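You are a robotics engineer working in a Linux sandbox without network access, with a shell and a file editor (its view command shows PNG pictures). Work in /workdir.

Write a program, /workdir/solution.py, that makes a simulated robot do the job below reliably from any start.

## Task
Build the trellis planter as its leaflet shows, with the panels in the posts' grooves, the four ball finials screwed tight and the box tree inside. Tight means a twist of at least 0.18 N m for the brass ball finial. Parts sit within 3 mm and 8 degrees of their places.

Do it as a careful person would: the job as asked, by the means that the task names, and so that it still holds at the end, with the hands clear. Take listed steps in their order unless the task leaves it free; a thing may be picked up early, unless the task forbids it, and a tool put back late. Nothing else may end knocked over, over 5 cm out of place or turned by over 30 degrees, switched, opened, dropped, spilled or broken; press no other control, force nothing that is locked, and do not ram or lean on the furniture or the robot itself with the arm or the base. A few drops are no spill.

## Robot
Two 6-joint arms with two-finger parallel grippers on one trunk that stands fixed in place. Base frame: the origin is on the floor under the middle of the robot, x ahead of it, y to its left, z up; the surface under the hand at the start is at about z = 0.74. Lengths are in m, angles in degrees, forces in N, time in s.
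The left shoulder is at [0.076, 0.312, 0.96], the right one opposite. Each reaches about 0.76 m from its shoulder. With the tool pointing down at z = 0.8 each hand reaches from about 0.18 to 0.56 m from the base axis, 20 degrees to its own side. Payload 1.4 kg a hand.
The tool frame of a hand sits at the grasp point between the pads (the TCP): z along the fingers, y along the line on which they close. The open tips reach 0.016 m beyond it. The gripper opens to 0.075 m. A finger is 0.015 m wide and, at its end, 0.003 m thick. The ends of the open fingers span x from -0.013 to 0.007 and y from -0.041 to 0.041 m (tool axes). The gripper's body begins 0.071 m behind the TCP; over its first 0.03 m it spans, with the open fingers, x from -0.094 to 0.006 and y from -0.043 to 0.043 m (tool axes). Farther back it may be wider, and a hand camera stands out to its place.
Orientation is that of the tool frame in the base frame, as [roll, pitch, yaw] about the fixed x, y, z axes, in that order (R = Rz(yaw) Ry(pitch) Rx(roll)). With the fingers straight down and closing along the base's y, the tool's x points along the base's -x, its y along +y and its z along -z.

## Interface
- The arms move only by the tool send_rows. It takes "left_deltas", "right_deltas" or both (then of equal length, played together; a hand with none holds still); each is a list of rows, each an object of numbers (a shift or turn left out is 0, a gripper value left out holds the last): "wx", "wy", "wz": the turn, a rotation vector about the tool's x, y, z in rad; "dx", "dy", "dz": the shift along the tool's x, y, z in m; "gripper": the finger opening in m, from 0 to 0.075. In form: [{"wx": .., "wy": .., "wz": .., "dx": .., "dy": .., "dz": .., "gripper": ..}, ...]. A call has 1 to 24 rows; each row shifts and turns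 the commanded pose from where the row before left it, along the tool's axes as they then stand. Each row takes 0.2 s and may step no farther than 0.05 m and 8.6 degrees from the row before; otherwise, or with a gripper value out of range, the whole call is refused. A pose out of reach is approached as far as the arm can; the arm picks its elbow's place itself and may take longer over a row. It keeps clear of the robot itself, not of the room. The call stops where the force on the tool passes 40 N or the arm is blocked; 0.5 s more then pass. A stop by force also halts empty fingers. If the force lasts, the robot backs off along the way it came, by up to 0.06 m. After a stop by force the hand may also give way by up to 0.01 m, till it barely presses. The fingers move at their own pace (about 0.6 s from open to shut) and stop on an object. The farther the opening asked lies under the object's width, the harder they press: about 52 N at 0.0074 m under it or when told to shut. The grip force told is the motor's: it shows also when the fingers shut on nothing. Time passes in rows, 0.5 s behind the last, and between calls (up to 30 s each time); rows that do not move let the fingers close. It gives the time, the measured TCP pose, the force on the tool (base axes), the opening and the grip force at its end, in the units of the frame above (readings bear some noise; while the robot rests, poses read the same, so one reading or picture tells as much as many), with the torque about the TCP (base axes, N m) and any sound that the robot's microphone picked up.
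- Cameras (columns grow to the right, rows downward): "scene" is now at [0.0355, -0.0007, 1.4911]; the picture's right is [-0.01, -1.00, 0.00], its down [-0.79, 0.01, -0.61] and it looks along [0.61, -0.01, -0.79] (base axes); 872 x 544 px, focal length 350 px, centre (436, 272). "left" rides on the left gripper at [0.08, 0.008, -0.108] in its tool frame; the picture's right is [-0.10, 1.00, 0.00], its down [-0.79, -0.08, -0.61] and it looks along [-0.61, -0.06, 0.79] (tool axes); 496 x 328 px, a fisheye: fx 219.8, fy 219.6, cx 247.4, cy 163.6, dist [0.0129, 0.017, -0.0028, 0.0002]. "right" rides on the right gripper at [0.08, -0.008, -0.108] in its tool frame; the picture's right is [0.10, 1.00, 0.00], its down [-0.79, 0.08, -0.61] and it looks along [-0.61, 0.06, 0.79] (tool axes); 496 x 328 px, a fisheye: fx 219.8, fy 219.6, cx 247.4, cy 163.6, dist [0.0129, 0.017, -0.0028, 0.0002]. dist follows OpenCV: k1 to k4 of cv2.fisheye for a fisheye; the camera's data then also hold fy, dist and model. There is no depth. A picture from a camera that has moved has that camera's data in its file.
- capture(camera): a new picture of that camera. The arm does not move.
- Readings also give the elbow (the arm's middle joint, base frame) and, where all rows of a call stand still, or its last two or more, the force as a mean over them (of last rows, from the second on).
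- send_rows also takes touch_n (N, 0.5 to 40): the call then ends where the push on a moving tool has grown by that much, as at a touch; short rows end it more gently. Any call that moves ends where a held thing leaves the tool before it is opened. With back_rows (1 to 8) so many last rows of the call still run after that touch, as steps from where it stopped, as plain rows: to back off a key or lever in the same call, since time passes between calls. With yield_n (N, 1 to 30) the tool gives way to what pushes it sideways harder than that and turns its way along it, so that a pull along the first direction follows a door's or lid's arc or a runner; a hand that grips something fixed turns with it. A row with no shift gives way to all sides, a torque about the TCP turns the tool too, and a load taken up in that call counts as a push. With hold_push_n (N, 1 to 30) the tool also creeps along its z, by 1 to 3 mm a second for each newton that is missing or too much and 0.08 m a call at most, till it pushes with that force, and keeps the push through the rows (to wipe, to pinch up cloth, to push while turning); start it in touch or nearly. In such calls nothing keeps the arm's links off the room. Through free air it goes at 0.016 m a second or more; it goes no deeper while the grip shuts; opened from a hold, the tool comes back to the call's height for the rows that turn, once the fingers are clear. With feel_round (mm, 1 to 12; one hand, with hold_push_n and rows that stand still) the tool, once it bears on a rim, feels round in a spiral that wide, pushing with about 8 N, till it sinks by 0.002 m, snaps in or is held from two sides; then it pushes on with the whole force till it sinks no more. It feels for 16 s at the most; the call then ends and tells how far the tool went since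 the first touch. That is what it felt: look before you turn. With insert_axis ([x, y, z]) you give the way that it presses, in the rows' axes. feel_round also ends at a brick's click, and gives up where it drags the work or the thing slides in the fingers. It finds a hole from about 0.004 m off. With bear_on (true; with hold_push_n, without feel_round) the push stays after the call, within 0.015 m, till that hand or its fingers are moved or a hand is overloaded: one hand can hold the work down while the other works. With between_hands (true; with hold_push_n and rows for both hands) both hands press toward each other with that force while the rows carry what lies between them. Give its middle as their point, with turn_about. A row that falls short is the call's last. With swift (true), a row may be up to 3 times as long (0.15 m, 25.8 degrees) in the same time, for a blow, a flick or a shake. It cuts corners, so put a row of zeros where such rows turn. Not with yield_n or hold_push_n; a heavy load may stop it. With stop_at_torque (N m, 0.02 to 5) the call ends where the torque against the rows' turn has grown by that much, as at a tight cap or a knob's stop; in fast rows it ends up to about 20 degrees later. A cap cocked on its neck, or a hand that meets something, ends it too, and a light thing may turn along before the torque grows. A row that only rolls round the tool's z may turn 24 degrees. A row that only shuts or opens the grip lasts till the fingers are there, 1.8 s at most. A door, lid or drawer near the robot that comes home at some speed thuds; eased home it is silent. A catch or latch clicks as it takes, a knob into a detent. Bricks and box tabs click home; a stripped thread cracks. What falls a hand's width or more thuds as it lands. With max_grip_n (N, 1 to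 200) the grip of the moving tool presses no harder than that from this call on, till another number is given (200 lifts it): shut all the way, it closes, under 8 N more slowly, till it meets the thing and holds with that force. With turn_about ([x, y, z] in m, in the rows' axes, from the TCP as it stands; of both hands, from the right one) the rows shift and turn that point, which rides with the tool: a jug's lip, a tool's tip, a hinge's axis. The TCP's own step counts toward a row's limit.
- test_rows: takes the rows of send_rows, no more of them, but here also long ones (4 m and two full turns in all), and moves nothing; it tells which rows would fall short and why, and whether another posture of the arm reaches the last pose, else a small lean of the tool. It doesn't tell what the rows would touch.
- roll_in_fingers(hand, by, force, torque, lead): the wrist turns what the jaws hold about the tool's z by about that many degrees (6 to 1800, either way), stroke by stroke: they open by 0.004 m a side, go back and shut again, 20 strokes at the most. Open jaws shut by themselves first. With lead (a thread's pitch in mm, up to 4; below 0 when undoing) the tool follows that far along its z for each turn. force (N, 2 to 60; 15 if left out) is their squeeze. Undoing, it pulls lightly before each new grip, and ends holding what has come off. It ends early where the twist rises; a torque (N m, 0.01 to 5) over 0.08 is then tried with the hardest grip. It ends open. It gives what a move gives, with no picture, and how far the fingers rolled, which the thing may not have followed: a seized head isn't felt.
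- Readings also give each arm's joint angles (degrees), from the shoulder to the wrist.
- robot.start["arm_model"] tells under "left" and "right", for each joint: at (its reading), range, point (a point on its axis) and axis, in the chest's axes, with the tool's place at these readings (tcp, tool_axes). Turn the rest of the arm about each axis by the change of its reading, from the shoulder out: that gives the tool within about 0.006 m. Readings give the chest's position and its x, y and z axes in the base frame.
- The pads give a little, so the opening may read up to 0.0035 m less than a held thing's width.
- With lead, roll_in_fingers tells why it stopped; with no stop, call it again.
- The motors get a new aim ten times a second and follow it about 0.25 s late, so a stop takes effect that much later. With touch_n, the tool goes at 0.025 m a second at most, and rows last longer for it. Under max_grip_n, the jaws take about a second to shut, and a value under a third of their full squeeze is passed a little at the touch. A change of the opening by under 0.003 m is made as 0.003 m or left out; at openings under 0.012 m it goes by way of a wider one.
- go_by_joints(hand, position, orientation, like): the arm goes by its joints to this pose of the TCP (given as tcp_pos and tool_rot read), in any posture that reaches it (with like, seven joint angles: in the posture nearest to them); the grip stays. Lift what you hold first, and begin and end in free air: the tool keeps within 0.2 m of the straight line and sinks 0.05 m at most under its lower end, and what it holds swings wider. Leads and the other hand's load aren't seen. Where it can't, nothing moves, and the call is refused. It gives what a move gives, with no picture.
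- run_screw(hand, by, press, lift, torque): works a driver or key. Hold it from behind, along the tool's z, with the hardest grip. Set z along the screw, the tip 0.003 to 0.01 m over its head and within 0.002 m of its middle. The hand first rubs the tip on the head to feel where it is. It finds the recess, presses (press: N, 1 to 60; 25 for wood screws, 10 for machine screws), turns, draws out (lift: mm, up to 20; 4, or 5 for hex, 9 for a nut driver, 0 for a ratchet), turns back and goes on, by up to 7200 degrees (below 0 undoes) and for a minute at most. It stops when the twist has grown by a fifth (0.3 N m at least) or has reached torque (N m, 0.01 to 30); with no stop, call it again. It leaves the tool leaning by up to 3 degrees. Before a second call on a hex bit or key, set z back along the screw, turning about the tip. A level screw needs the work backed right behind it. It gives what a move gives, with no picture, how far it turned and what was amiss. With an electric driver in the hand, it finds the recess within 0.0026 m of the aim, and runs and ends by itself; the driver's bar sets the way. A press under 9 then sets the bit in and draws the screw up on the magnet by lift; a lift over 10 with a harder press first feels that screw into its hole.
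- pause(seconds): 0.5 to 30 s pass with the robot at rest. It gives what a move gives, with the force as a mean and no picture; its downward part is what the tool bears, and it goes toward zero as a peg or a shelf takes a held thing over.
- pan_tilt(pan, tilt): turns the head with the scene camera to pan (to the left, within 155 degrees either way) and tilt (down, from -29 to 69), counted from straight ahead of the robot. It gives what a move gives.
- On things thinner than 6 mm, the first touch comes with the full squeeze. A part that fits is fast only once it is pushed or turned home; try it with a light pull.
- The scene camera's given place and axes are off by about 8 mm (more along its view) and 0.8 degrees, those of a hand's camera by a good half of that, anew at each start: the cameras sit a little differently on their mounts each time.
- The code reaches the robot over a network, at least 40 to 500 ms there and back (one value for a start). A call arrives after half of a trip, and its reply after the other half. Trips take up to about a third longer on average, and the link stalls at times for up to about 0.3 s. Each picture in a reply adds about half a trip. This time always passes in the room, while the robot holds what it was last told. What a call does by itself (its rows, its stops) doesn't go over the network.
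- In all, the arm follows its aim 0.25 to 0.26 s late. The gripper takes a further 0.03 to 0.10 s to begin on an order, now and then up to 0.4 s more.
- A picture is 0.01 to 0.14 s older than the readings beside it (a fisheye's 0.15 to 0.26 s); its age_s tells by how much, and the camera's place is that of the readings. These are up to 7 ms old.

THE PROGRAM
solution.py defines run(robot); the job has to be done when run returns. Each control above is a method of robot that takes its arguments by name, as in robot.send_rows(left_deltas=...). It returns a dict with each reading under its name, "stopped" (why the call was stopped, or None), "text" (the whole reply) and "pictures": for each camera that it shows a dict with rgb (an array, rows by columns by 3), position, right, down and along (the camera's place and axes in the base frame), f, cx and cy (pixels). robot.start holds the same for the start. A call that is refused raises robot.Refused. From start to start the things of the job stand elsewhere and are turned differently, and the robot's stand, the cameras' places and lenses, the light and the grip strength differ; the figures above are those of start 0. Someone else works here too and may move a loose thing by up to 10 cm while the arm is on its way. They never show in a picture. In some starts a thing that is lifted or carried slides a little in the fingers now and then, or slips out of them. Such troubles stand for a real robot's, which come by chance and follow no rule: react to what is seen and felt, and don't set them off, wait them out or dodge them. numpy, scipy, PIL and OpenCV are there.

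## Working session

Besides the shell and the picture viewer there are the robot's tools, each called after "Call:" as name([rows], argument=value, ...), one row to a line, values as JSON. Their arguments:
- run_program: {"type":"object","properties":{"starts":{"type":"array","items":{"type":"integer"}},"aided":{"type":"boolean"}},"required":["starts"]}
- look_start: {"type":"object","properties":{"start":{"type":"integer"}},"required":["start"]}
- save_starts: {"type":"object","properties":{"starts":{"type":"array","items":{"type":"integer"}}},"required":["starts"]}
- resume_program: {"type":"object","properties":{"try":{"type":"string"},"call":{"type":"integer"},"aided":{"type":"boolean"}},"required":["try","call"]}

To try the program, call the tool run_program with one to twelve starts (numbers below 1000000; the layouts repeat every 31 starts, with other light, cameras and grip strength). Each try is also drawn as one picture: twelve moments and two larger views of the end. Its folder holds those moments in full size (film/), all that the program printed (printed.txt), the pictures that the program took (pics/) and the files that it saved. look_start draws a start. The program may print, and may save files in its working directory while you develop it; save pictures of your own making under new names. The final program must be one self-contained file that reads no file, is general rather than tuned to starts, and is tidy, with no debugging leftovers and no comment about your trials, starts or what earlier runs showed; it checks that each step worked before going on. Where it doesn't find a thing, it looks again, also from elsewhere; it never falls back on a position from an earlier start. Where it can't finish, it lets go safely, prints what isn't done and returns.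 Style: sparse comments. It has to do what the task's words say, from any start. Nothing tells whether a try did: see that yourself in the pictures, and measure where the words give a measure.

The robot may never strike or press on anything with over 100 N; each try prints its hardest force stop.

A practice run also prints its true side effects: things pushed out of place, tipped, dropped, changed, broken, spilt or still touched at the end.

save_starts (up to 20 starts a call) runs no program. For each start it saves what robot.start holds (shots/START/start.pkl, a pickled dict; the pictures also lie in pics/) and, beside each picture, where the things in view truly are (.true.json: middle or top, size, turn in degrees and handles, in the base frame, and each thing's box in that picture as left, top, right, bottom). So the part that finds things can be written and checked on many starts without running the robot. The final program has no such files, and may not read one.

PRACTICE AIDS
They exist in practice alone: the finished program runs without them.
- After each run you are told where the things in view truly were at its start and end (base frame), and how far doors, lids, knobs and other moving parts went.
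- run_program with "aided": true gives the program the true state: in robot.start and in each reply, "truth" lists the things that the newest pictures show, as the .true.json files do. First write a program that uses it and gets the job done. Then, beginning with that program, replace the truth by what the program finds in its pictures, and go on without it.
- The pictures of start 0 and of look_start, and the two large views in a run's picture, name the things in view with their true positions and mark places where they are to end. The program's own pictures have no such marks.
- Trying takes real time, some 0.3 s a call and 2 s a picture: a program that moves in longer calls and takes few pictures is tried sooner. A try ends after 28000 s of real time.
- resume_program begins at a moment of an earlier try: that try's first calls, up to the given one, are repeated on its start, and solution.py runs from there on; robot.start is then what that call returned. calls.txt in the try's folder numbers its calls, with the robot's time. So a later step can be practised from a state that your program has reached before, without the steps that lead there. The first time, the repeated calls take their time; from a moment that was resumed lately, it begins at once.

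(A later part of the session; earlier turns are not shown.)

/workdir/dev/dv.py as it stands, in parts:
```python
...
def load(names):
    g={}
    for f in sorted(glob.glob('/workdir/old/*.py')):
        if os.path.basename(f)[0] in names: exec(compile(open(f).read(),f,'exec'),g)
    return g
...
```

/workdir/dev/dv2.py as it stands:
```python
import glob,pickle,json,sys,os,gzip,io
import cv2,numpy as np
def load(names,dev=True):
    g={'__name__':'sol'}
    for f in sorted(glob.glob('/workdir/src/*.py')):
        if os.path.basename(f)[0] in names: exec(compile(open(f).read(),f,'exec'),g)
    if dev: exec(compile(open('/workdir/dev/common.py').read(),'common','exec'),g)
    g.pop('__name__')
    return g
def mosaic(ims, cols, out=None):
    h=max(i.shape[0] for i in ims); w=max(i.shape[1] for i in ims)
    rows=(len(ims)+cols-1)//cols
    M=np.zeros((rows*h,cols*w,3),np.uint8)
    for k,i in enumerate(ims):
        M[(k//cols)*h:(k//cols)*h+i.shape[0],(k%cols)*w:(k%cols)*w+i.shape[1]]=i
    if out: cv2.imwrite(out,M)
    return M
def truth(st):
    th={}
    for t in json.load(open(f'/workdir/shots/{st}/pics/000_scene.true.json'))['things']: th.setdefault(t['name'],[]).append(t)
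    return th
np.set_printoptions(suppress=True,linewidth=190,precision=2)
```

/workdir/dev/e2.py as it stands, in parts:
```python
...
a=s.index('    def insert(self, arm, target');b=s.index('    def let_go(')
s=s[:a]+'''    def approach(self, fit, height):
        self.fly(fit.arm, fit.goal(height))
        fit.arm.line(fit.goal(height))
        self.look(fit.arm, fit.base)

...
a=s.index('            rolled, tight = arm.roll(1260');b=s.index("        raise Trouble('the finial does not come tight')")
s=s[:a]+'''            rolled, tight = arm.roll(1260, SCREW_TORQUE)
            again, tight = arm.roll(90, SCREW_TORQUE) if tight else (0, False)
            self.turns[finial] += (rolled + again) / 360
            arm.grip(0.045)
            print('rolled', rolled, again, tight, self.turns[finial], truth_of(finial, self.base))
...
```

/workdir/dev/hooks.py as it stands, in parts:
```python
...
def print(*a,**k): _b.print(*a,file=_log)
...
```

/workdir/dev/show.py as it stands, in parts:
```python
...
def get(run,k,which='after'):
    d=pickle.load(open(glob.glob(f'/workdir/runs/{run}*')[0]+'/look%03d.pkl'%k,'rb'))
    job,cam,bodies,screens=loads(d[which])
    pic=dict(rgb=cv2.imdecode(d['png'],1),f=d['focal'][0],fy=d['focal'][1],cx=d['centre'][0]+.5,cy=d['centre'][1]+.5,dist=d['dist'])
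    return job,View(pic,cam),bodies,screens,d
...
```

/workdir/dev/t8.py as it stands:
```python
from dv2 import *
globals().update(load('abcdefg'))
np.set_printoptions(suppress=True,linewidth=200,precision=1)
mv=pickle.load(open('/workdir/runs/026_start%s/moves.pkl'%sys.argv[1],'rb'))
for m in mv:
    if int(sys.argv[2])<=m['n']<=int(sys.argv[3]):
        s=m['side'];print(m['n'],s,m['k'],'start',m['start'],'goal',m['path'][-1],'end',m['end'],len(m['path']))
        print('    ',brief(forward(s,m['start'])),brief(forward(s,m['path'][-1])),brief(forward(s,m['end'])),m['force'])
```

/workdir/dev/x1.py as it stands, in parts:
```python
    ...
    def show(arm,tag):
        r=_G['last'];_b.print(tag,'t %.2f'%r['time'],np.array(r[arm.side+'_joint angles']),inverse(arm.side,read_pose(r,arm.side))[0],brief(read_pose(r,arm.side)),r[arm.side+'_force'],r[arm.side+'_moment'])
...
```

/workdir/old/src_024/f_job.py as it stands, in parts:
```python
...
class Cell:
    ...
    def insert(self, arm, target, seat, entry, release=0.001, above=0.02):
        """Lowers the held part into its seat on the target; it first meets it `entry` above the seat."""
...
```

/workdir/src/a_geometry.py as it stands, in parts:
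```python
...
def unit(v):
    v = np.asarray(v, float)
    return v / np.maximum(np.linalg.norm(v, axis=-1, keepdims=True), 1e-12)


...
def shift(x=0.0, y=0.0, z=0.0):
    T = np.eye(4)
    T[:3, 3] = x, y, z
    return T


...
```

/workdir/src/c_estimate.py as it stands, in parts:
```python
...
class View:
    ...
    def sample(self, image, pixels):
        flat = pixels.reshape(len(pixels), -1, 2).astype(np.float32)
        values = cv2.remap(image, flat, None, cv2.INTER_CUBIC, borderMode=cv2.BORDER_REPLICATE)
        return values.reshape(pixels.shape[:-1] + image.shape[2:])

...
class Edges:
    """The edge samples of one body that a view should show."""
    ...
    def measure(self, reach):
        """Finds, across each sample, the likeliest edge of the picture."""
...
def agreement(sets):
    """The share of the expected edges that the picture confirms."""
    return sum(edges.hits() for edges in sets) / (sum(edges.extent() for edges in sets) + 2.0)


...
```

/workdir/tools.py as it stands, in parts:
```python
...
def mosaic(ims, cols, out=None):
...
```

View /workdir/v/a.png

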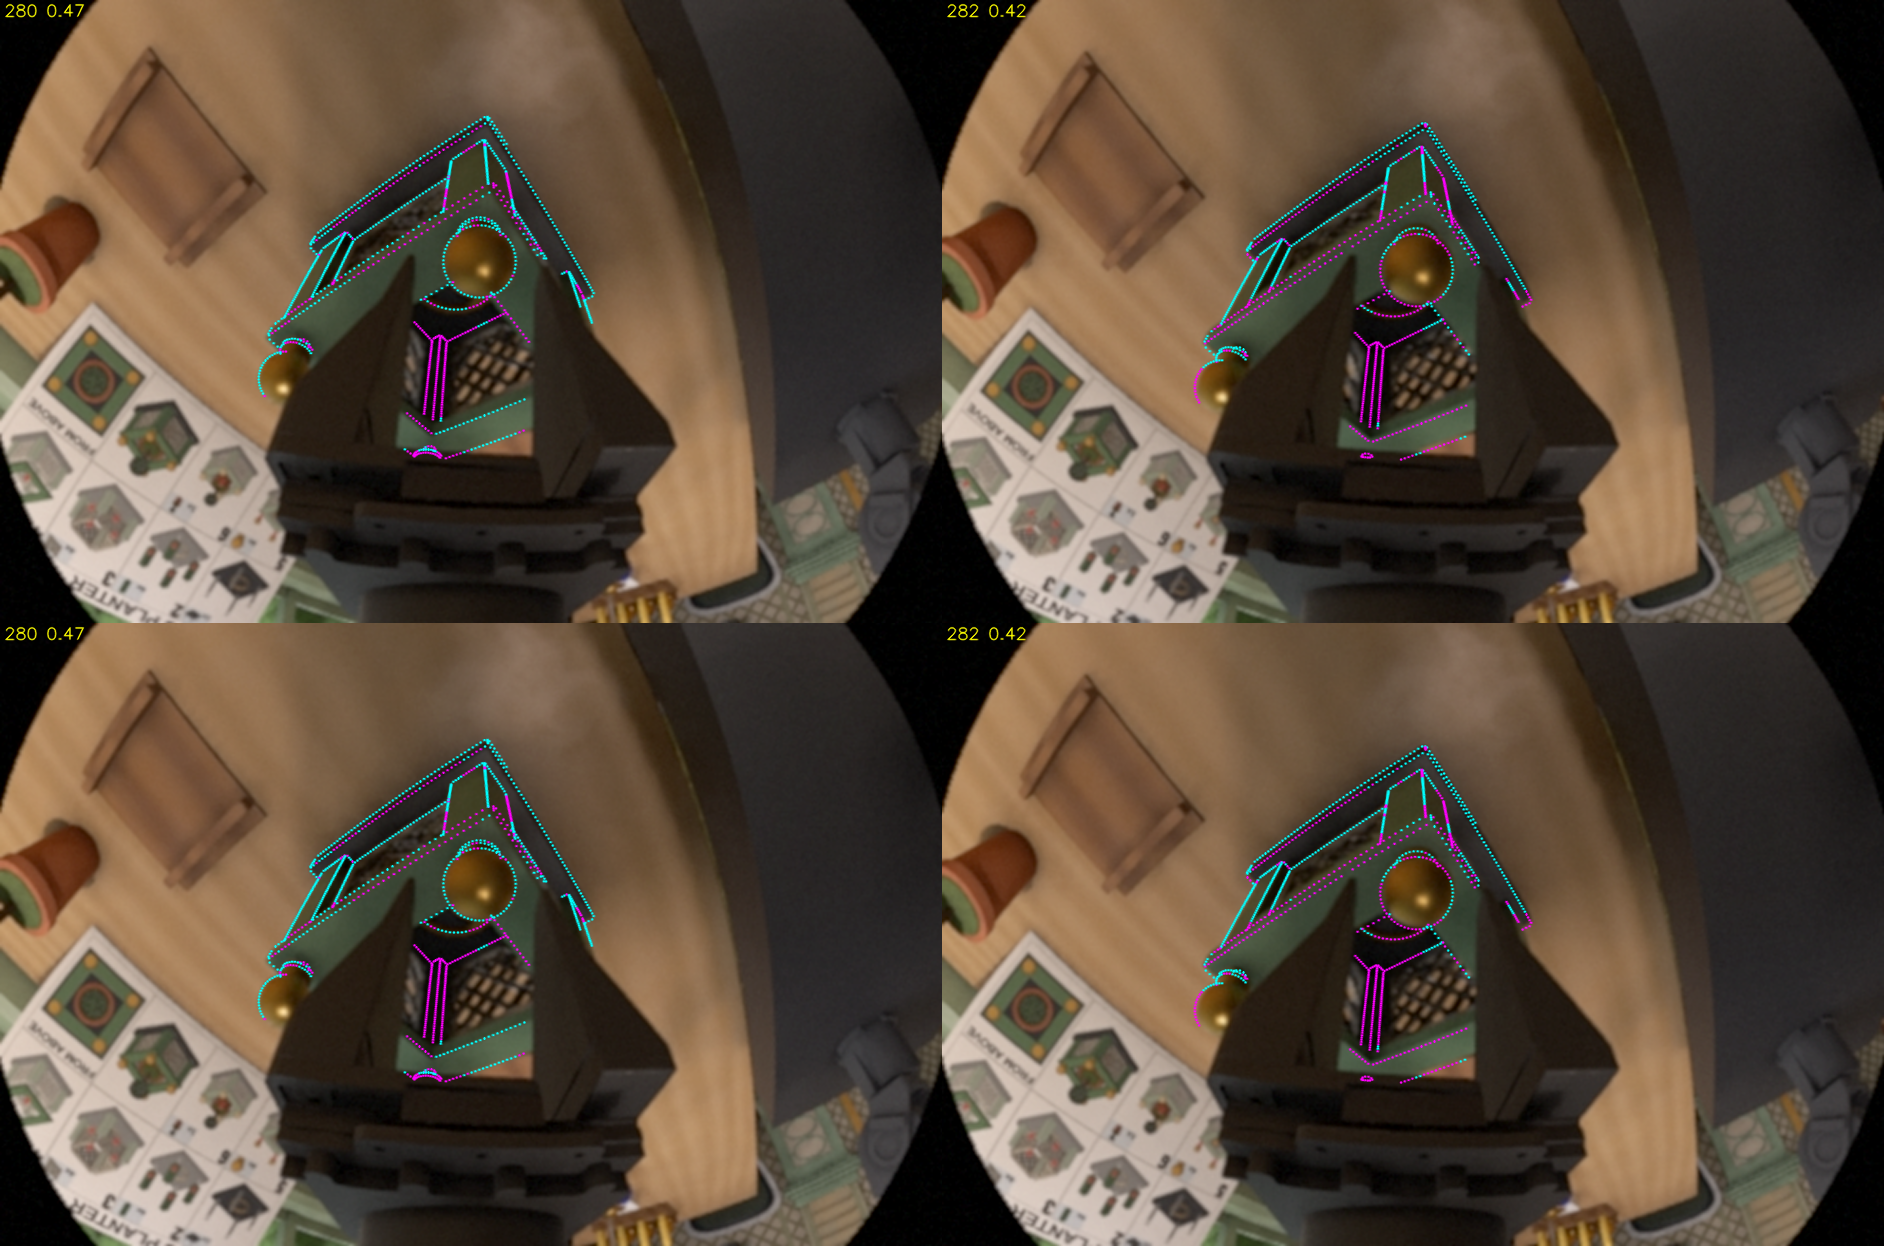

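```bash
cd /workdir; for r in 026_start54 026_start55; do echo "#### $r"; grep -n -B9 -m1 TROUBLE runs/$r/log.txt | cut -c1-260; grep -m1 gaps runs/$r/log.txt | tr ')' '\n' | cut -c1-90 | grep -i "panel\|finial\|base"; done; echo; ls runs/024_start33 | grep -v look; grep -n -B8 -m1 TROUBLE runs/024_start33/printed.txt | cut -c1-260; for s in 47 48 53; do echo "#### $s"; grep -n -B5 TROUBLE runs/026_start$s/log.txt | cut -c1-200; done
```

```text
#### 026_start54
207-== panel 3 call 298
208-plan 2.4724536113314572
209-way left [5.7 -0.0 81.2 | 180.0 10.0 -0.0] [56.0 -0.0 26.0 | 0.0 0.0 90.0]
210-   look 145 call 302 panel+rack 0.74 moved [-0.   0.1  0.4] [ 0.  -0.  -0.1] (0.4s)
211-   look 146 call 304 panel+rack 0.86 moved [0.9 0.6 0.3] [ 0.  -0.1  0.1] (0.4s)
212-   look 147 call 306 panel+rack 0.85 moved [ 0.2 -0.2  0. ] [ 0.  -0.   0.2] (0.4s)
213-   look 148 call 310 panel 0.83 moved [ 0.7 -0.2  0.1] [-0.2 -0.6  0.2] (0.2s)
214-   look 149 call 310 panel 0.84 moved [0. 0. 0.] [0. 0. 0.] (0.2s)
215-   !! 312 send_rows stopped in row 16 (left hand): the held thing left the tool; the commanded pose is now the measured one ['stopped in row 16 (left hand): the held thing left the tool; the commanded pose is now the measured one']
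216:TROUBLE panel 3 the arm was stopped on its way call 313
gaps [0.0, 0.0396] truth [('ate base', [0.332, 0.024, 0.807], -87.0, 0
, ('is panel', [0.329, 0.08, 0.808], -177.0, 0
, ('is panel', [0.275, 0.021, 0.808], 93.0, 0
, ('is panel', [0.322, 0.149, 0.743], 96.0, 90
, ('is panel', [0.546, 0.356, 0.792], -111.0, 0
, ('l finial', [0.4, -0.302, 0.756], -75.0, 0
, ('l finial', [0.533, -0.349, 0.756], -74.0, 0
, ('l finial', [0.486, -0.308, 0.756], -82.0, 0
, ('l finial', [0.394, -0.361, 0.756], -122.0, 0
#### 026_start55
418-== finial 4 call 508
419-plan 9.380993815789568
420-   look 295 call 511 finial 0.82 moved [-8.2 -1.2 -0.6] [-0.   0.2 -0. ] (0.2s)
421-   look 296 call 513 finial 0.70 moved [ 1.5  3.  -0.3] [0.  0.  0.1] (0.2s)
422-   look 297 call 515 finial 0.68 moved [ 0.6 -0.5 -0.4] [-0.  0.  0.] (0.2s)
423-   look 298 call 519 finial 0.69 moved [ 0.5 -0.  -0.2] [-0.  -0.1  0. ] (0.2s)
424-   look 299 call 519 finial 0.68 moved [0. 0. 0.] [0. 0. 0.] (0.2s)
425-   look 300 call 519 finial 0.71 moved [0. 0. 0.] [0. 0. 0.] (0.2s)
426-   !! 520 send_rows stopped in row 7 (right hand): the held thing left the tool; the commanded pose is now the measured one ['stopped in row 7 (right hand): the held thing left the tool; the commanded pose is now the measured one']
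427:TROUBLE finial 4 the arm was stopped on its way call 521
gaps [0.0211, 0.0] truth [('ate base', [0.332, 0.021, 0.807], -88.0, 0
, ('is panel', [0.33, 0.077, 0.808], -178.0, 0
, ('is panel', [0.276, 0.021, 0.808], 92.0, 0
, ('is panel', [0.388, 0.024, 0.808], 92.0, 0
, ('is panel', [0.334, -0.035, 0.808], -178.0, 0
, ('l finial', [0.386, 0.079, 0.884], -50.0, 0
, ('l finial', [0.277, -0.036, 0.884], -49.0, 0
, ('l finial', [0.518, -0.22, 0.752], 13.0, 77
, ('l finial', [0.274, 0.076, 0.884], 10.0, 0

calls.txt
film
film.png
moves.pkl
pics
printed.txt
solution.py
state_base.bin
state_post1.bin
state_post2.bin
state_prepare.bin
91-way left [0.0 3.0 78.5 | 180.0 10.0 90.0] [-56.0 -56.0 26.0 | 0.0 0.0 0.0] 0.002
92-   look 69 call 108 panel+post+rack 0.87 moved [ 0.2  1.5 -0.7] [ 0.2 -0.   0. ] (0.7s)
93-   look 70 call 110 panel+post+rack 0.86 moved [ 0.9 -0.6  0.8] [ 0.  -0.3 -0. ] (0.7s)
94-   look 71 call 112 panel+post+rack 0.83 moved [ 0.2  0.2 -0.4] [0.  0.  0.1] (0.7s)
95-   look 72 call 116 post 0.63 moved [-0.3 -0.1  0.2] [0.7 0.2 0.1] (0.2s)
96-   look 73 call 116 post 0.63 moved [0. 0. 0.] [0. 0. 0.] (0.2s)
97-   look 74 call 116 post 0.63 moved [0. 0. 0.] [0. 0. 0.] (0.3s)
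98-   !! 117 send_rows stopped in row 11 (left hand): the held thing left the tool; the commanded pose is now the measured one ['heard: thud', 'stopped in row 11 (left hand): the held thing left the tool; the commanded pose is now the measured one']
99:TROUBLE post 2 the arm was stopped on its way call 118
#### 47
20-   look 16 call 33 base 0.77 moved [ 1.7 -2.9 -1.3] [-0.9  0.4 -2. ] (0.8s)
21-   look 17 call 33 base 0.79 moved [0. 0. 0.] [0. 0. 0.] (0.8s)
22-leg [460.0 40.0 740.0 | 0.0 0.0 12.5] [468.6 37.1 738.7 | 0.1 0.3 9.3] 0.0081 [ 0.371 -0.452  0.107  3.589  0.324  1.878] [([0.466, 0.031, 0.807], -81.0, 0)]
23-   look 18 call 36 base 0.36 moved [0. 0. 0.] [0. 0. 0.] (0.9s)
24-   look 19 call 36 base 0.44 moved [0. 0. 0.] [0. 0. 0.] (0.8s)
25:TROUBLE base the base is not where it was call 39
#### 48
290-== rim call 332
291-plan 1.0766012329441537
292-   look 210 call 335 rim 0.84 moved [-2.7 -5.5  4.6] [-0.6 -0.4 -0.3] (0.2s)
293-   look 211 call 337 rim 0.85 moved [ 0.2 -1.5  2.4] [-0.5 -0.  -0.1] (0.2s)
294-   look 212 call 339 rim 0.84 moved [-0.6  0.6 -1. ] [-0.   0.2  0.1] (0.2s)
295:TROUBLE rim the fingers do not get round the rim call 342
--
328-   look 230 call 374 base+panel+post+rim 0.77 moved [-0.7  0.5 -0.5] [ 0.1  0.2 -0.1] (0.8s)
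329-seated rim 0.83 [0.1 0.1 0.4 | 0.0 0.1 0.3] TRUE [ -0.2  -1.  112. ] yaw 0 tilt 0
330-== finial 1 call 374
331-plan 0.21028570323291515
332-   look 231 call 377 finial 0.86 moved [-21.3  -7.6   0.1] [0.1 0.9 0.4] (0.2s)
333:TROUBLE finial 1 a pose is out of reach call 377
#### 53
358-== finial 4 call 438
359-plan 6.113506246531211
360-   look 253 call 441 finial 0.67 moved [-4.7 -2.3 -0.4] [-0.   0.1 -0. ] (0.2s)
361-   look 254 call 443 finial 0.17 moved [0. 0. 0.] [0. 0. 0.] (0.2s)
362-   look 255 call 443 finial 0.32 moved [0. 0. 0.] [0. 0. 0.] (0.2s)
363:TROUBLE finial 4 the finial is not where it was call 443
```

```bash
cd /workdir; python - <<'E'
import cv2,glob,sys
sys.path.insert(0,'dev');from dv2 import mosaic
ims=[]
for r,side in (('026_start54','left'),('026_start55','right'),('024_start33','left')):
    sc=sorted(glob.glob(f'runs/{r}/pics/*_scene.png'))[-1];h=sorted(glob.glob(f'runs/{r}/pics/*_{side}.png'))[-1]
    print(sc,h)
    ims+=[cv2.resize(cv2.imread(sc)[140:400,240:640],None,fx=1.6,fy=1.6,interpolation=cv2.INTER_CUBIC),cv2.resize(cv2.imread(h),None,fx=1.27,fy=1.27)]
mosaic(ims[0::2]+ims[1::2],3,'v/a.png')
E
```

```text
runs/026_start54/pics/358_scene.png runs/026_start54/pics/359_left.png
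runs/026_start55/pics/579_scene.png runs/026_start55/pics/581_right.png
runs/024_start33/pics/146_scene.png runs/024_start33/pics/147_left.png
```

View /workdir/v/a.png

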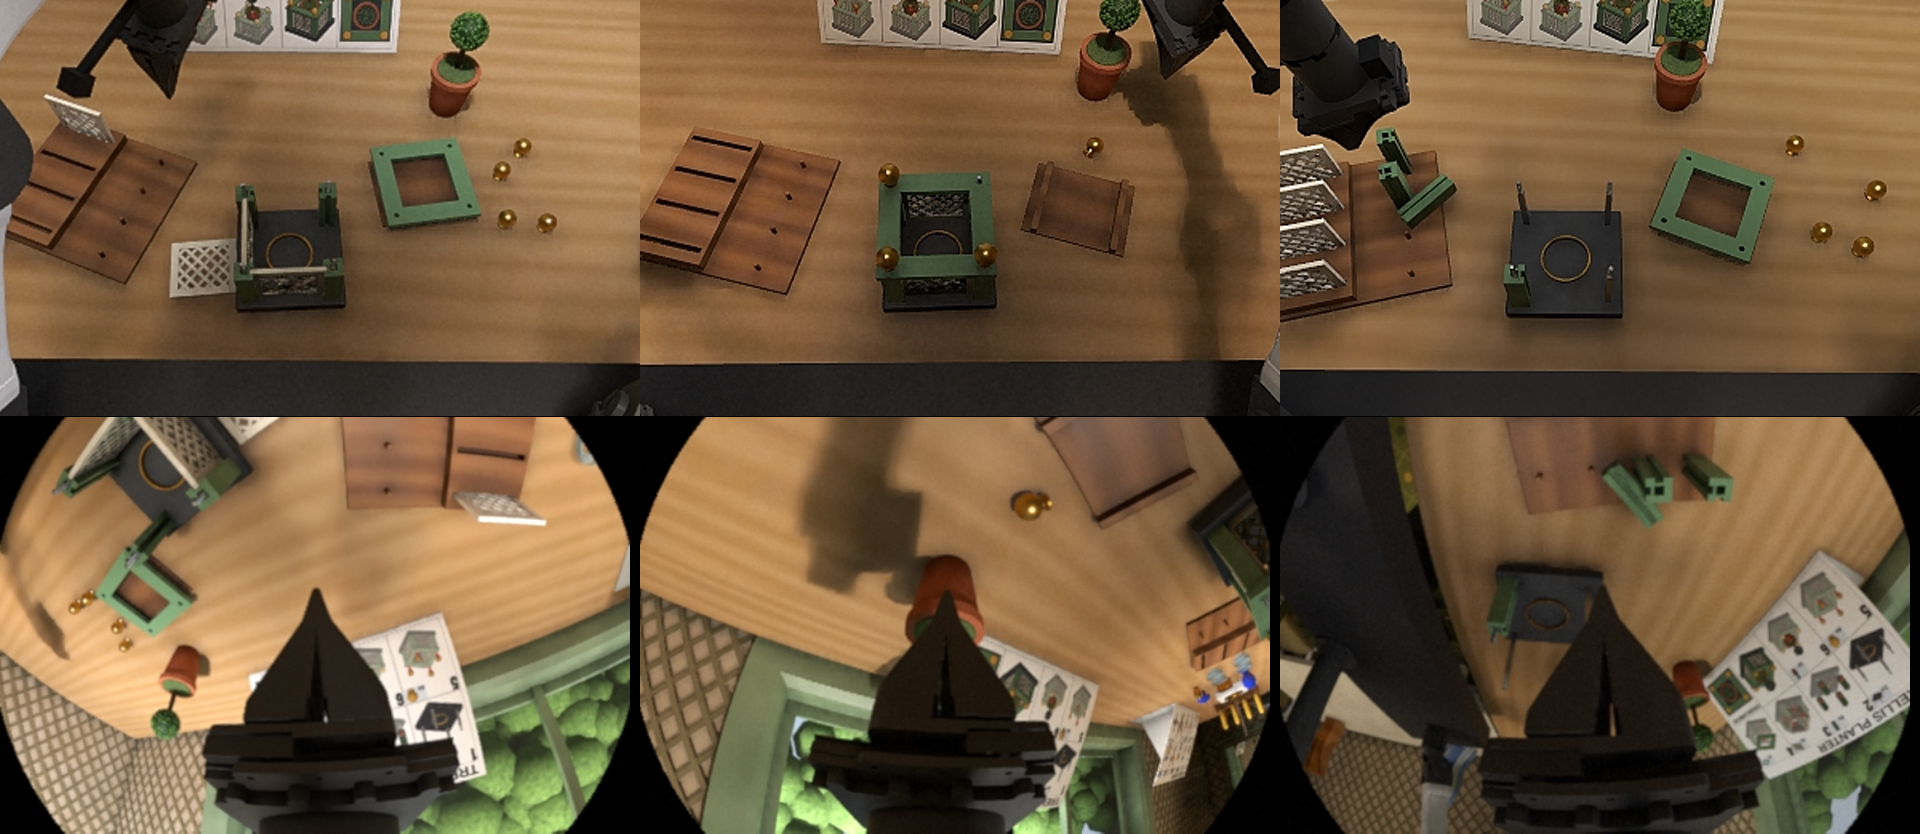

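```bash
cd /workdir; python - <<'E'
import json,glob,re,numpy as np
for r in sorted(glob.glob('runs/02[46]_start*')):
    fs=sorted(glob.glob(r+'/pics/*.true.json'))
    print(r,len(fs),end=' | ')
print()
E
for s in 48 53; do grep gaps runs/026_start$s/log.txt | tr ')' '\n' | grep "finial\|rim" | cut -c1-70| tr '\n' ' '; echo; python - <<E
import json
print([(t['name'][-6:],t['centre']) for t in json.load(open('shots/%d/pics/000_scene.true.json'%($s%31)))['things'] if 'finial' in t['name'] or 'rim' in t['name']])
E
done; cd dev; python t8.py 48 334 343; python t8.py 48 375 379; python t8.py 53 439 444; cat dry.py
```

```text
runs/024_start32 0 | runs/024_start33 0 | runs/024_start35 0 | runs/024_start36 0 | runs/024_start37 0 | runs/024_start38 0 | runs/024_start39 0 | runs/024_start41 0 | runs/024_start42 0 | runs/024_start43 0 | runs/026_start44 0 | runs/026_start45 0 | runs/026_start46 0 | runs/026_start47 0 | runs/026_start48 0 | runs/026_start49 0 | runs/026_start50 0 | runs/026_start51 0 | runs/026_start52 0 | runs/026_start53 0 | runs/026_start54 0 | runs/026_start55 0 | 
, (' top rim', [0.352, -0.131, 0.762], -108.0, 0 , ('l finial', [0.43, -0.266, 0.756], -83.0, 0 , ('l finial', [0.288, -0.312, 0.756], -102.0, 0 , ('l finial', [0.527, -0.323, 0.756], -119.0, 0 , ('l finial', [0.577, -0.385, 0.756], -88.0, 0 , ('rim rest', [0.352, -0.131, 0.748], -108.0, 0 , (' top rim', [0.325, 0.062, 0.857], -80.0, 0 , ('l finial', [0.43, -0.266, 0.756], -83.0, 0 , ('l finial', [0.288, -0.312, 0.756], -102.0, 0 , ('l finial', [0.527, -0.323, 0.756], -119.0, 0 , ('l finial', [0.577, -0.385, 0.756], -88.0, 0 , ('rim rest', [0.351, -0.131, 0.748], -108.0, 0 
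[('op rim', [0.352, -0.131, 0.762]), ('finial', [0.43, -0.266, 0.756]), ('finial', [0.288, -0.312, 0.756]), ('finial', [0.527, -0.323, 0.756]), ('finial', [0.577, -0.385, 0.756]), ('m rest', [0.352, -0.131, 0.748])]
, (' top rim', [0.332, 0.03, 0.857], -80.0, 0 , ('l finial', [0.378, 0.095, 0.884], -47.0, 0 , ('l finial', [0.286, -0.034, 0.884], -49.0, 0 , ('l finial', [0.63, -0.422, 0.756], -76.0, 0 , ('l finial', [0.267, 0.076, 0.884], -47.0, 0 , ('rim rest', [0.388, -0.201, 0.748], -85.0, 0 
[('op rim', [0.388, -0.201, 0.762]), ('finial', [0.532, -0.24, 0.756]), ('finial', [0.525, -0.354, 0.756]), ('finial', [0.591, -0.354, 0.756]), ('finial', [0.587, -0.417, 0.756])]
334 left {'opening': 0.045} start [ 36.3  28.2  82.2  62.2  82.3 -44.1] goal [ 64.   50.4  46.7  82.9  90.  -44.7] end [ 63.9  49.9  46.8  82.7  89.9 -45. ] 10
     [383.1 72.7 918.5 | -179.6 10.7 99.2] [282.1 -84.2 917.0 | 180.0 -0.0 71.3] [282.6 -84.8 919.9 | 179.7 0.5 71.1] [-0.6  0.1  0.2  0.  -0.  -0. ]
336 left {} start [ 63.6  50.4  47.   82.8  90.  -45. ] goal [ 63.9  63.9  47.1  69.   90.  -44.8] end [ 63.9  63.6  46.7  69.3  90.  -44.7] 9
     [284.7 -82.0 916.4 | -179.9 -0.1 71.4] [297.2 -114.0 804.2 | 180.0 0.0 71.3] [297.5 -115.5 808.3 | 179.7 0.3 71.3] [ 0.  -1.3  0.7  0.   0.   0. ]
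338 left {} start [ 64.   63.9  46.8  69.3  90.2 -44.7] goal [ 63.9  64.4  48.9  66.7  89.9 -44.9] end [ 64.   64.   49.4  66.2  90.  -44.8] 6
     [297.3 -114.3 806.0 | 179.8 -0.1 71.3] [296.8 -113.8 792.3 | -179.9 0.1 71.2] [296.8 -114.3 792.9 | 179.7 0.2 71.2] [-1.3  4.3  0.1 -0.  -0.  -0. ]
340 left {'free': False} start [ 64.   63.9  49.4  66.2  90.2 -44.8] goal [ 63.9  65.6  50.6  63.8  89.9 -44.8] end [ 64.   64.8  51.4  63.2  90.  -44.8] 6
     [297.1 -114.7 793.7 | 179.5 0.2 71.2] [296.9 -113.6 774.3 | -179.9 0.1 71.3] [297.0 -114.6 777.8 | 179.6 0.5 71.2] [-1.6  2.   0.7 -0.  -0.   0. ]
341 left {'free': False} start [ 64.   64.8  51.4  63.2  90.  -44.8] goal [ 63.9  65.6  50.6  63.8  89.9 -44.8] end [ 64.   65.   50.9  63.5  89.9 -44.8] 4
     [297.0 -114.6 777.8 | 179.6 0.5 71.2] [296.9 -113.6 774.3 | -179.9 0.1 71.3] [297.0 -115.3 778.2 | 179.7 0.5 71.2] [-0.1  2.4 -0.6 -0.   0.   0. ]
342 left {'free': False} start [ 64.   65.   50.9  63.5  89.9 -44.8] goal [ 63.9  65.6  50.6  63.8  89.9 -44.8] end [ 64.   65.1  50.4  63.8  89.9 -44.8] 4
     [297.0 -115.3 778.2 | 179.7 0.5 71.2] [296.9 -113.6 774.3 | -179.9 0.1 71.3] [297.4 -116.0 778.8 | 179.6 0.6 71.2] [ 0.8 -2.   0.6 -0.  -0.   0. ]
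375 left {'opening': None} start [ 53.1  21.6  93.2  65.   90.2 -27.6] goal [-37.8   4.1 100.3  75.6  90.  -12.8] end [-37.9   4.5 100.1  75.6  89.7 -12.9] 20
     [272.9 51.5 916.6 | 179.8 0.1 99.4] [250.0 460.0 980.0 | 180.0 0.0 -155.0] [250.9 460.0 979.3 | -179.7 -0.2 -155.1] [ 0.6 -0.6  0.8 -0.  -0.  -0. ]
376 right {'opening': 0.045} start [-38.1   4.4  99.5  76.1  90.  -12.9] goal [ -4.    1.8 117.3  60.9  90.    0. ] end [ -4.    2.  117.2  60.9  89.7  -0.1] 9
     [250.2 -461.7 982.2 | -180.0 -0.1 154.8] [287.0 -315.7 917.0 | 180.0 0.0 176.0] [287.1 -315.2 916.3 | 179.7 -0.2 176.1] [ 0.2  0.3  0.6  0.1  0.  -0. ]
439 right {} start [60.5 29.3 78.6 57.1 90.  -0. ] goal [60.5 29.3 71.1 64.7 90.  -0. ] end [60.4 29.2 71.2 64.8 89.9 -0.1] 5
     [266.6 65.8 928.0 | 180.0 14.9 -119.4] [266.6 65.8 961.5 | 180.0 14.9 -119.4] [267.1 65.0 961.9 | 180.0 14.9 -119.4] [-0.6 -2.  -0.4 -0.   0.  -0. ]
440 right {'opening': 0.045} start [60.4 29.2 71.2 64.8 89.9 -0.1] goal [-7.2 54.  29.  82.1 90.  -0. ] end [-7.3 54.2 28.6 82.1 90.5  0.1] 20
     [267.1 65.0 961.9 | 180.0 14.9 -119.4] [545.1 -361.5 961.5 | 180.0 15.0 172.8] [545.7 -363.6 961.4 | -179.6 15.1 172.5] [ 1.9 -0.5  1.2 -0.  -0.  -0. ]
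442 right {} start [-7.3 54.1 28.6 82.  90.5  0.1] goal [-7.5 63.5 49.3 52.2 89.9 -0.3] end [-7.5 63.8 48.4 53.1 89.9 -0.2] 12
     [545.9 -363.4 961.8 | -179.6 15.2 172.6] [580.6 -368.4 794.5 | 180.0 15.0 172.8] [580.7 -368.4 796.5 | 179.9 14.8 172.7] [ 0.2  0.1 -0.6  0.   0.   0. ]
"""Kinematic dry run of the plans on all layouts."""
from dv2 import *
import time,traceback,contextlib
G=load('abcdefg');globals().update(G)
G['Trouble']=Trouble
class Fake:
    Refused=Exception
    def __init__(s,st):
        s.start=pickle.load(open(f'/workdir/shots/{st}/start.pkl','rb'));s.T={k:read_pose(s.start,k) for k in SIGN};s.gap={k:.075 for k in SIGN};s.n=0;s.worst=(1,'');s.job=None;s.body=99
    def reply(s):
        r=dict(stopped=None,text='');s.n+=1
        for k in SIGN:
            r[k+'_tcp_pos']=s.T[k][:3,3];r[k+'_tool_rot']=Rotation.from_matrix(s.T[k][:3,:3]).as_euler('xyz',degrees=True);r[k+'_finger_gap']=s.gap[k]
        return r
    def go_by_joints(s,hand,position,orientation):
        s.T[hand]=pose_of(Rotation.from_euler('xyz',orientation,degrees=True).as_matrix(),position);return s.reply()
    def roll_in_fingers(s,**k):
        r=s.reply();r['fingers rolled']=k['by'];r['text']='rose to the torque';return r
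    def send_rows(s,**k):
        if 'feel_round' in k: return dict(s.reply(),stopped='it sank')
        for side in SIGN:
            for row in k.get(side+'_deltas',[]):
                s.T[side]=s.T[side]@step_pose(np.array([row.get(x,0) for x in ROW_KEYS]))
                if 'gripper' in row: s.gap[side]=row['gripper'] or s.width
        return s.reply()
def dry(st,verbose=False,mod=None):
    R=Fake(st);job=Builder(R);th=truth(st);log=[]
    if os.path.exists(f'/workdir/dev/layouts.pkl'): th=pickle.load(open('/workdir/dev/layouts.pkl','rb'))[st]
    P=lambda t,z=TABLE,dy=0:standing(*t['centre'][:2],z,t['yaw']+dy)
    job.base.local=P(th['slate base'][0]);p=th['trellis panel'];job.rack.local=P(dict(centre=np.mean([t['centre'] for t in p],0),yaw=p[0]['yaw']),dy=90)@shift(y=-.13)
    job.rest.local=P(th['square top rim'][0]);job.rim.local=raised(job.rest.local,.017);job.tree.local=P(th['potted box tree'][0])
    for f,t in zip(job.finials,th['brass ball finial']): f.local=P(t)
    for k in MASSES: MASSES[k]=1e-9
    job.table_edge=.19
    job.picture=lambda arm:None;job.track=lambda *a:None;job.survey=lambda:None;job.calibrate=lambda a:None
    job.confirm=lambda arm,part,seat,lift=.045:arm.rise(lift)
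    rf=job.reach_for
    def reach(arm,thing,*a,**k): R.width=WIDTHS.get(thing.kind,.008);job.target=thing;rf(arm,thing,*a,**k)
    job.reach_for=reach
    job.target=None;worst={}
    fo=Arm.follow
    def follow(self,path,**k):
        for q in list(path)[::2]:
            T=forward(self.side,q);m=self.margin(T)
            r=job.room(self,T,self.gap,[job.target,job.rest]+([job.base] if name=='base' else []))*1000
            if self.held:
                pts=apply(T@inv(self.pose),self.held.skin)
                if k.get('free',True) and np.linalg.norm(path[-1]-path[0])>25:
                    r=min([r]+[1000*t.shape.distance(apply(inv(t.pose),pts)) for t in job.things if t is not self.held and t.kind not in('rack','rest')])
            w=worst.setdefault(name,[99,99]);w[0]=min(w[0],m);w[1]=min(w[1],r)
        return fo(self,path,**k)
    Arm.follow=follow
    G['truth_of']=lambda *a:''
    G['print']=(print if verbose else lambda *a:log.append((name,)+a))
    if mod: mod(job)
    out=''
    for name,step in job.steps():
        if verbose: print('==',name)
        try: step()
        except Trouble as e:
            out+=' FAIL %s: %s'%(name,e)
            if verbose: traceback.print_exc()
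            break
    Arm.follow=fo
    costs=' '.join('%.0f'%l[-1] for l in log if l[1]=='plan' and l[-1] is not None)
    print(st,'calls',R.n,'base',np.round(job.base.at[:2],3),'pulls',sum(l[1]=='pull' for l in log),'|',costs,'|',' '.join('%s m%.0f r%.0f'%(k,*w) for k,w in worst.items() if w[0]<2 or w[1]<4),out,flush=True)
if __name__=='__main__':
    sts=[int(x) for x in sys.argv[1:]] or range(31)
    for st in sts:
        try: dry(st,len(sts)==1)
        except KeyError as e: print(st,'missing',e)
```

```bash
cd /workdir/dev; cat > t13.py <<'E'
from dv2 import *
G=load('abcdefg');globals().update(G)
import show,re,random
random.seed(1)
rows=[]
for r in sorted(glob.glob('/workdir/runs/026*')):
    ks=[]
    for l in open(r+'/log.txt'):
        m=re.match(r'   look (\d+) call \d+ (\S+) ([\d.]+)',l)
        if m and os.path.exists(r+'/look%03d.pkl'%int(m[1])) and m[2]!='finger' and float(m[3])>.4: ks.append((float(m[3]),int(m[1]),m[2]))
    ks.sort()
    for a,k,kind in ks[:6]+random.sample(ks,min(6,len(ks))):
        job,v,b,s,d=show.get(r[14:],k)
        if v.dist is None: continue
        g=cv2.GaussianBlur(v.rgb,(0,0),.6);sl=np.linalg.norm(g[:,2:]-g[:,:-2],axis=2)[v.usable[:,1:-1]>0]/2
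        out=[]
        root=b[0]
        for F in (8,5,3):
            show.Edges.measure.__globals__['FAINT_EDGE']=F
            true=show.agreement([show.Edges(v,x,s).measure(1.4) for x in b])
            ch=[];loc=root.local
            for i in range(6):
                root.local=loc@shift(*unit([np.cos(i),np.sin(i),0])*.012)
                ch.append(show.agreement([show.Edges(v,x,s).measure(1.4) for x in b]))
            root.local=loc
            out+=[true,np.max(ch)]
        rows.append((out[0],r[-2:],k,kind[:12],np.round(out,2),np.percentile(sl,[50,90,99]).round(1),np.median(v.rgb[v.usable>0]).round()))
rows.sort(key=lambda r:r[0])
for r in rows[:36]+rows[-6:]: print(*r[1:])
A=np.array([r[4] for r in rows]);print(np.percentile(A,[1,10,50,90,99],axis=0))
E
python t13.py; grep -h "^seated" ../runs/026*/log.txt | awk '{print $2,$3}' | sort | awk '{a[$1]=a[$1]" "$2} END{for(k in a) print k, substr(a[k],1,80)}'
```

```text
49 292 base+finial+ [0.29 0.2  0.35 0.27 0.41 0.35] [ 1.2  8.9 38.4] 40.0
49 282 base+finial+ [0.3  0.17 0.38 0.24 0.45 0.32] [ 1.2  8.7 37.5] 40.0
53 132 panel [0.41 0.24 0.28 0.14 0.16 0.13] [ 2.3 13.2 41.7] 74.0
49 290 base+finial+ [0.42 0.24 0.51 0.31 0.57 0.38] [ 1.2  9.1 38.7] 41.0
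50 198 finial [0.44 0.21 0.56 0.32 0.64 0.44] [ 1.5  6.9 31.5] 42.0
46 300 tree [0.44 0.26 0.5  0.34 0.55 0.43] [ 2.3 17.  61.6] 67.0
49 280 base+finial+ [0.47 0.24 0.58 0.32 0.66 0.4 ] [ 1.2  9.2 39.4] 42.0
49 278 base+finial+ [0.47 0.28 0.59 0.37 0.68 0.47] [ 1.2  8.9 37.8] 39.0
49 238 finial [0.48 0.2  0.6  0.31 0.7  0.42] [ 1.2  8.7 37.8] 41.0
49 238 finial [0.48 0.2  0.6  0.31 0.7  0.42] [ 1.2  8.7 37.8] 41.0
46 167 panel [0.49 0.18 0.41 0.16 0.28 0.13] [ 1.7 14.9 48.4] 45.0
49 236 base+finial+ [0.49 0.24 0.6  0.33 0.69 0.44] [ 1.2  8.7 37.8] 41.0
49 228 finial [0.5  0.15 0.63 0.22 0.71 0.33] [ 1.2  8.7 36.6] 40.0
53 213 base+panel+p [0.5  0.28 0.59 0.37 0.66 0.48] [ 1.9 10.8 46.5] 49.0
48 161 panel [0.5  0.12 0.38 0.12 0.2  0.12] [ 2.  15.2 46.2] 99.0
55 252 base+panel+p [0.5  0.31 0.59 0.41 0.67 0.5 ] [ 1.5  9.7 44.4] 47.0
52 168 panel [0.51 0.18 0.44 0.18 0.35 0.17] [ 2.  14.7 50.2] 43.0
50 193 finial [0.52 0.21 0.63 0.32 0.69 0.45] [ 1.5  7.6 33.3] 44.0
46 301 tree [0.52 0.25 0.59 0.33 0.63 0.42] [ 2.3 17.  61.6] 67.0
50 189 finial [0.52 0.24 0.61 0.32 0.67 0.42] [ 1.5  8.  35.1] 47.0
50 189 finial [0.52 0.24 0.61 0.32 0.67 0.42] [ 1.5  8.  35.1] 47.0
55 247 base+panel+p [0.52 0.31 0.61 0.4  0.67 0.5 ] [ 1.6 10.3 45.7] 48.0
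44 223 base+panel+p [0.52 0.32 0.61 0.42 0.68 0.53] [ 1.8 10.4 47.3] 52.0
50 177 base+panel+p [0.53 0.26 0.62 0.32 0.71 0.43] [ 1.3  6.4 22.1] 54.0
51 19 base [0.54 0.36 0.59 0.41 0.64 0.48] [ 1.9 23.4 77.3] 98.0
55 254 finial [0.54 0.26 0.65 0.37 0.73 0.48] [ 1.5  9.7 44.4] 47.0
53 278 base+finial+ [0.54 0.3  0.62 0.39 0.69 0.5 ] [ 1.8 10.4 43.8] 43.0
53 208 base+panel+p [0.54 0.32 0.62 0.41 0.68 0.51] [ 1.9 10.7 46.5] 49.0
52 131 panel [0.54 0.19 0.42 0.15 0.24 0.07] [ 2.  18.3 56.4] 89.0
53 215 finial [0.55 0.32 0.65 0.43 0.72 0.55] [ 1.9 10.8 46.5] 49.0
48 172 panel [0.55 0.07 0.51 0.06 0.4  0.12] [ 2.1 17.  51.2] 106.0
45 140 panel [0.56 0.13 0.47 0.12 0.3  0.04] [ 1.9 16.  51.2] 86.0
55 242 base+panel+p [0.56 0.32 0.64 0.41 0.7  0.49] [ 1.6 10.3 45.8] 48.0
46 304 tree [0.56 0.25 0.63 0.33 0.69 0.42] [ 2.1 15.5 56.5] 61.0
44 287 base+finial+ [0.56 0.32 0.65 0.42 0.72 0.53] [ 1.9 11.  46.2] 47.0
44 266 finial [0.56 0.24 0.67 0.34 0.74 0.47] [ 2.1 12.  41.5] 45.0
55 126 base+panel+p [0.89 0.42 0.93 0.49 0.96 0.56] [ 1.5 14.7 48.8] 41.0
47 253 finial [0.89 0.37 0.91 0.45 0.92 0.53] [ 2.4 19.1 68.9] 72.0
45 79 post [0.89 0.33 0.94 0.39 0.97 0.51] [ 1.9 16.2 60.8] 97.0
51 11 base [0.89 0.45 0.93 0.5  0.94 0.55] [ 1.4 17.1 67.7] 95.0
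49 13 base [0.9  0.4  0.94 0.44 0.96 0.49] [ 1.4 17.4 66.9] 90.0
44 81 panel+post+r [0.92 0.39 0.94 0.46 0.95 0.54] [ 2.4 23.7 85.5] 119.0
[[0.33 0.11 0.36 0.11 0.21 0.08]
 [0.5  0.2  0.52 0.22 0.5  0.25]
 [0.64 0.29 0.7  0.37 0.77 0.47]
 [0.87 0.4  0.91 0.48 0.94 0.56]
 [0.9  0.47 0.94 0.54 0.96 0.63]]
finial  0.41 0.46 0.48 0.48 0.51 0.54 0.55 0.57 0.59 0.60 0.60 0.61 0.61 0.62 0.62 0.63
rim  0.80 0.81 0.83 0.83 0.85 0.85 0.89 0.91 0.91 0.93
panel  0.57 0.61 0.70 0.73 0.73 0.74 0.75 0.75 0.77 0.79 0.82 0.83 0.84 0.85 0.86 0.87
tree  0.72 0.72 0.82 0.82 0.85
post  0.62 0.66 0.67 0.67 0.69 0.70 0.71 0.71 0.72 0.72 0.72 0.72 0.73 0.73 0.75 0.76
```

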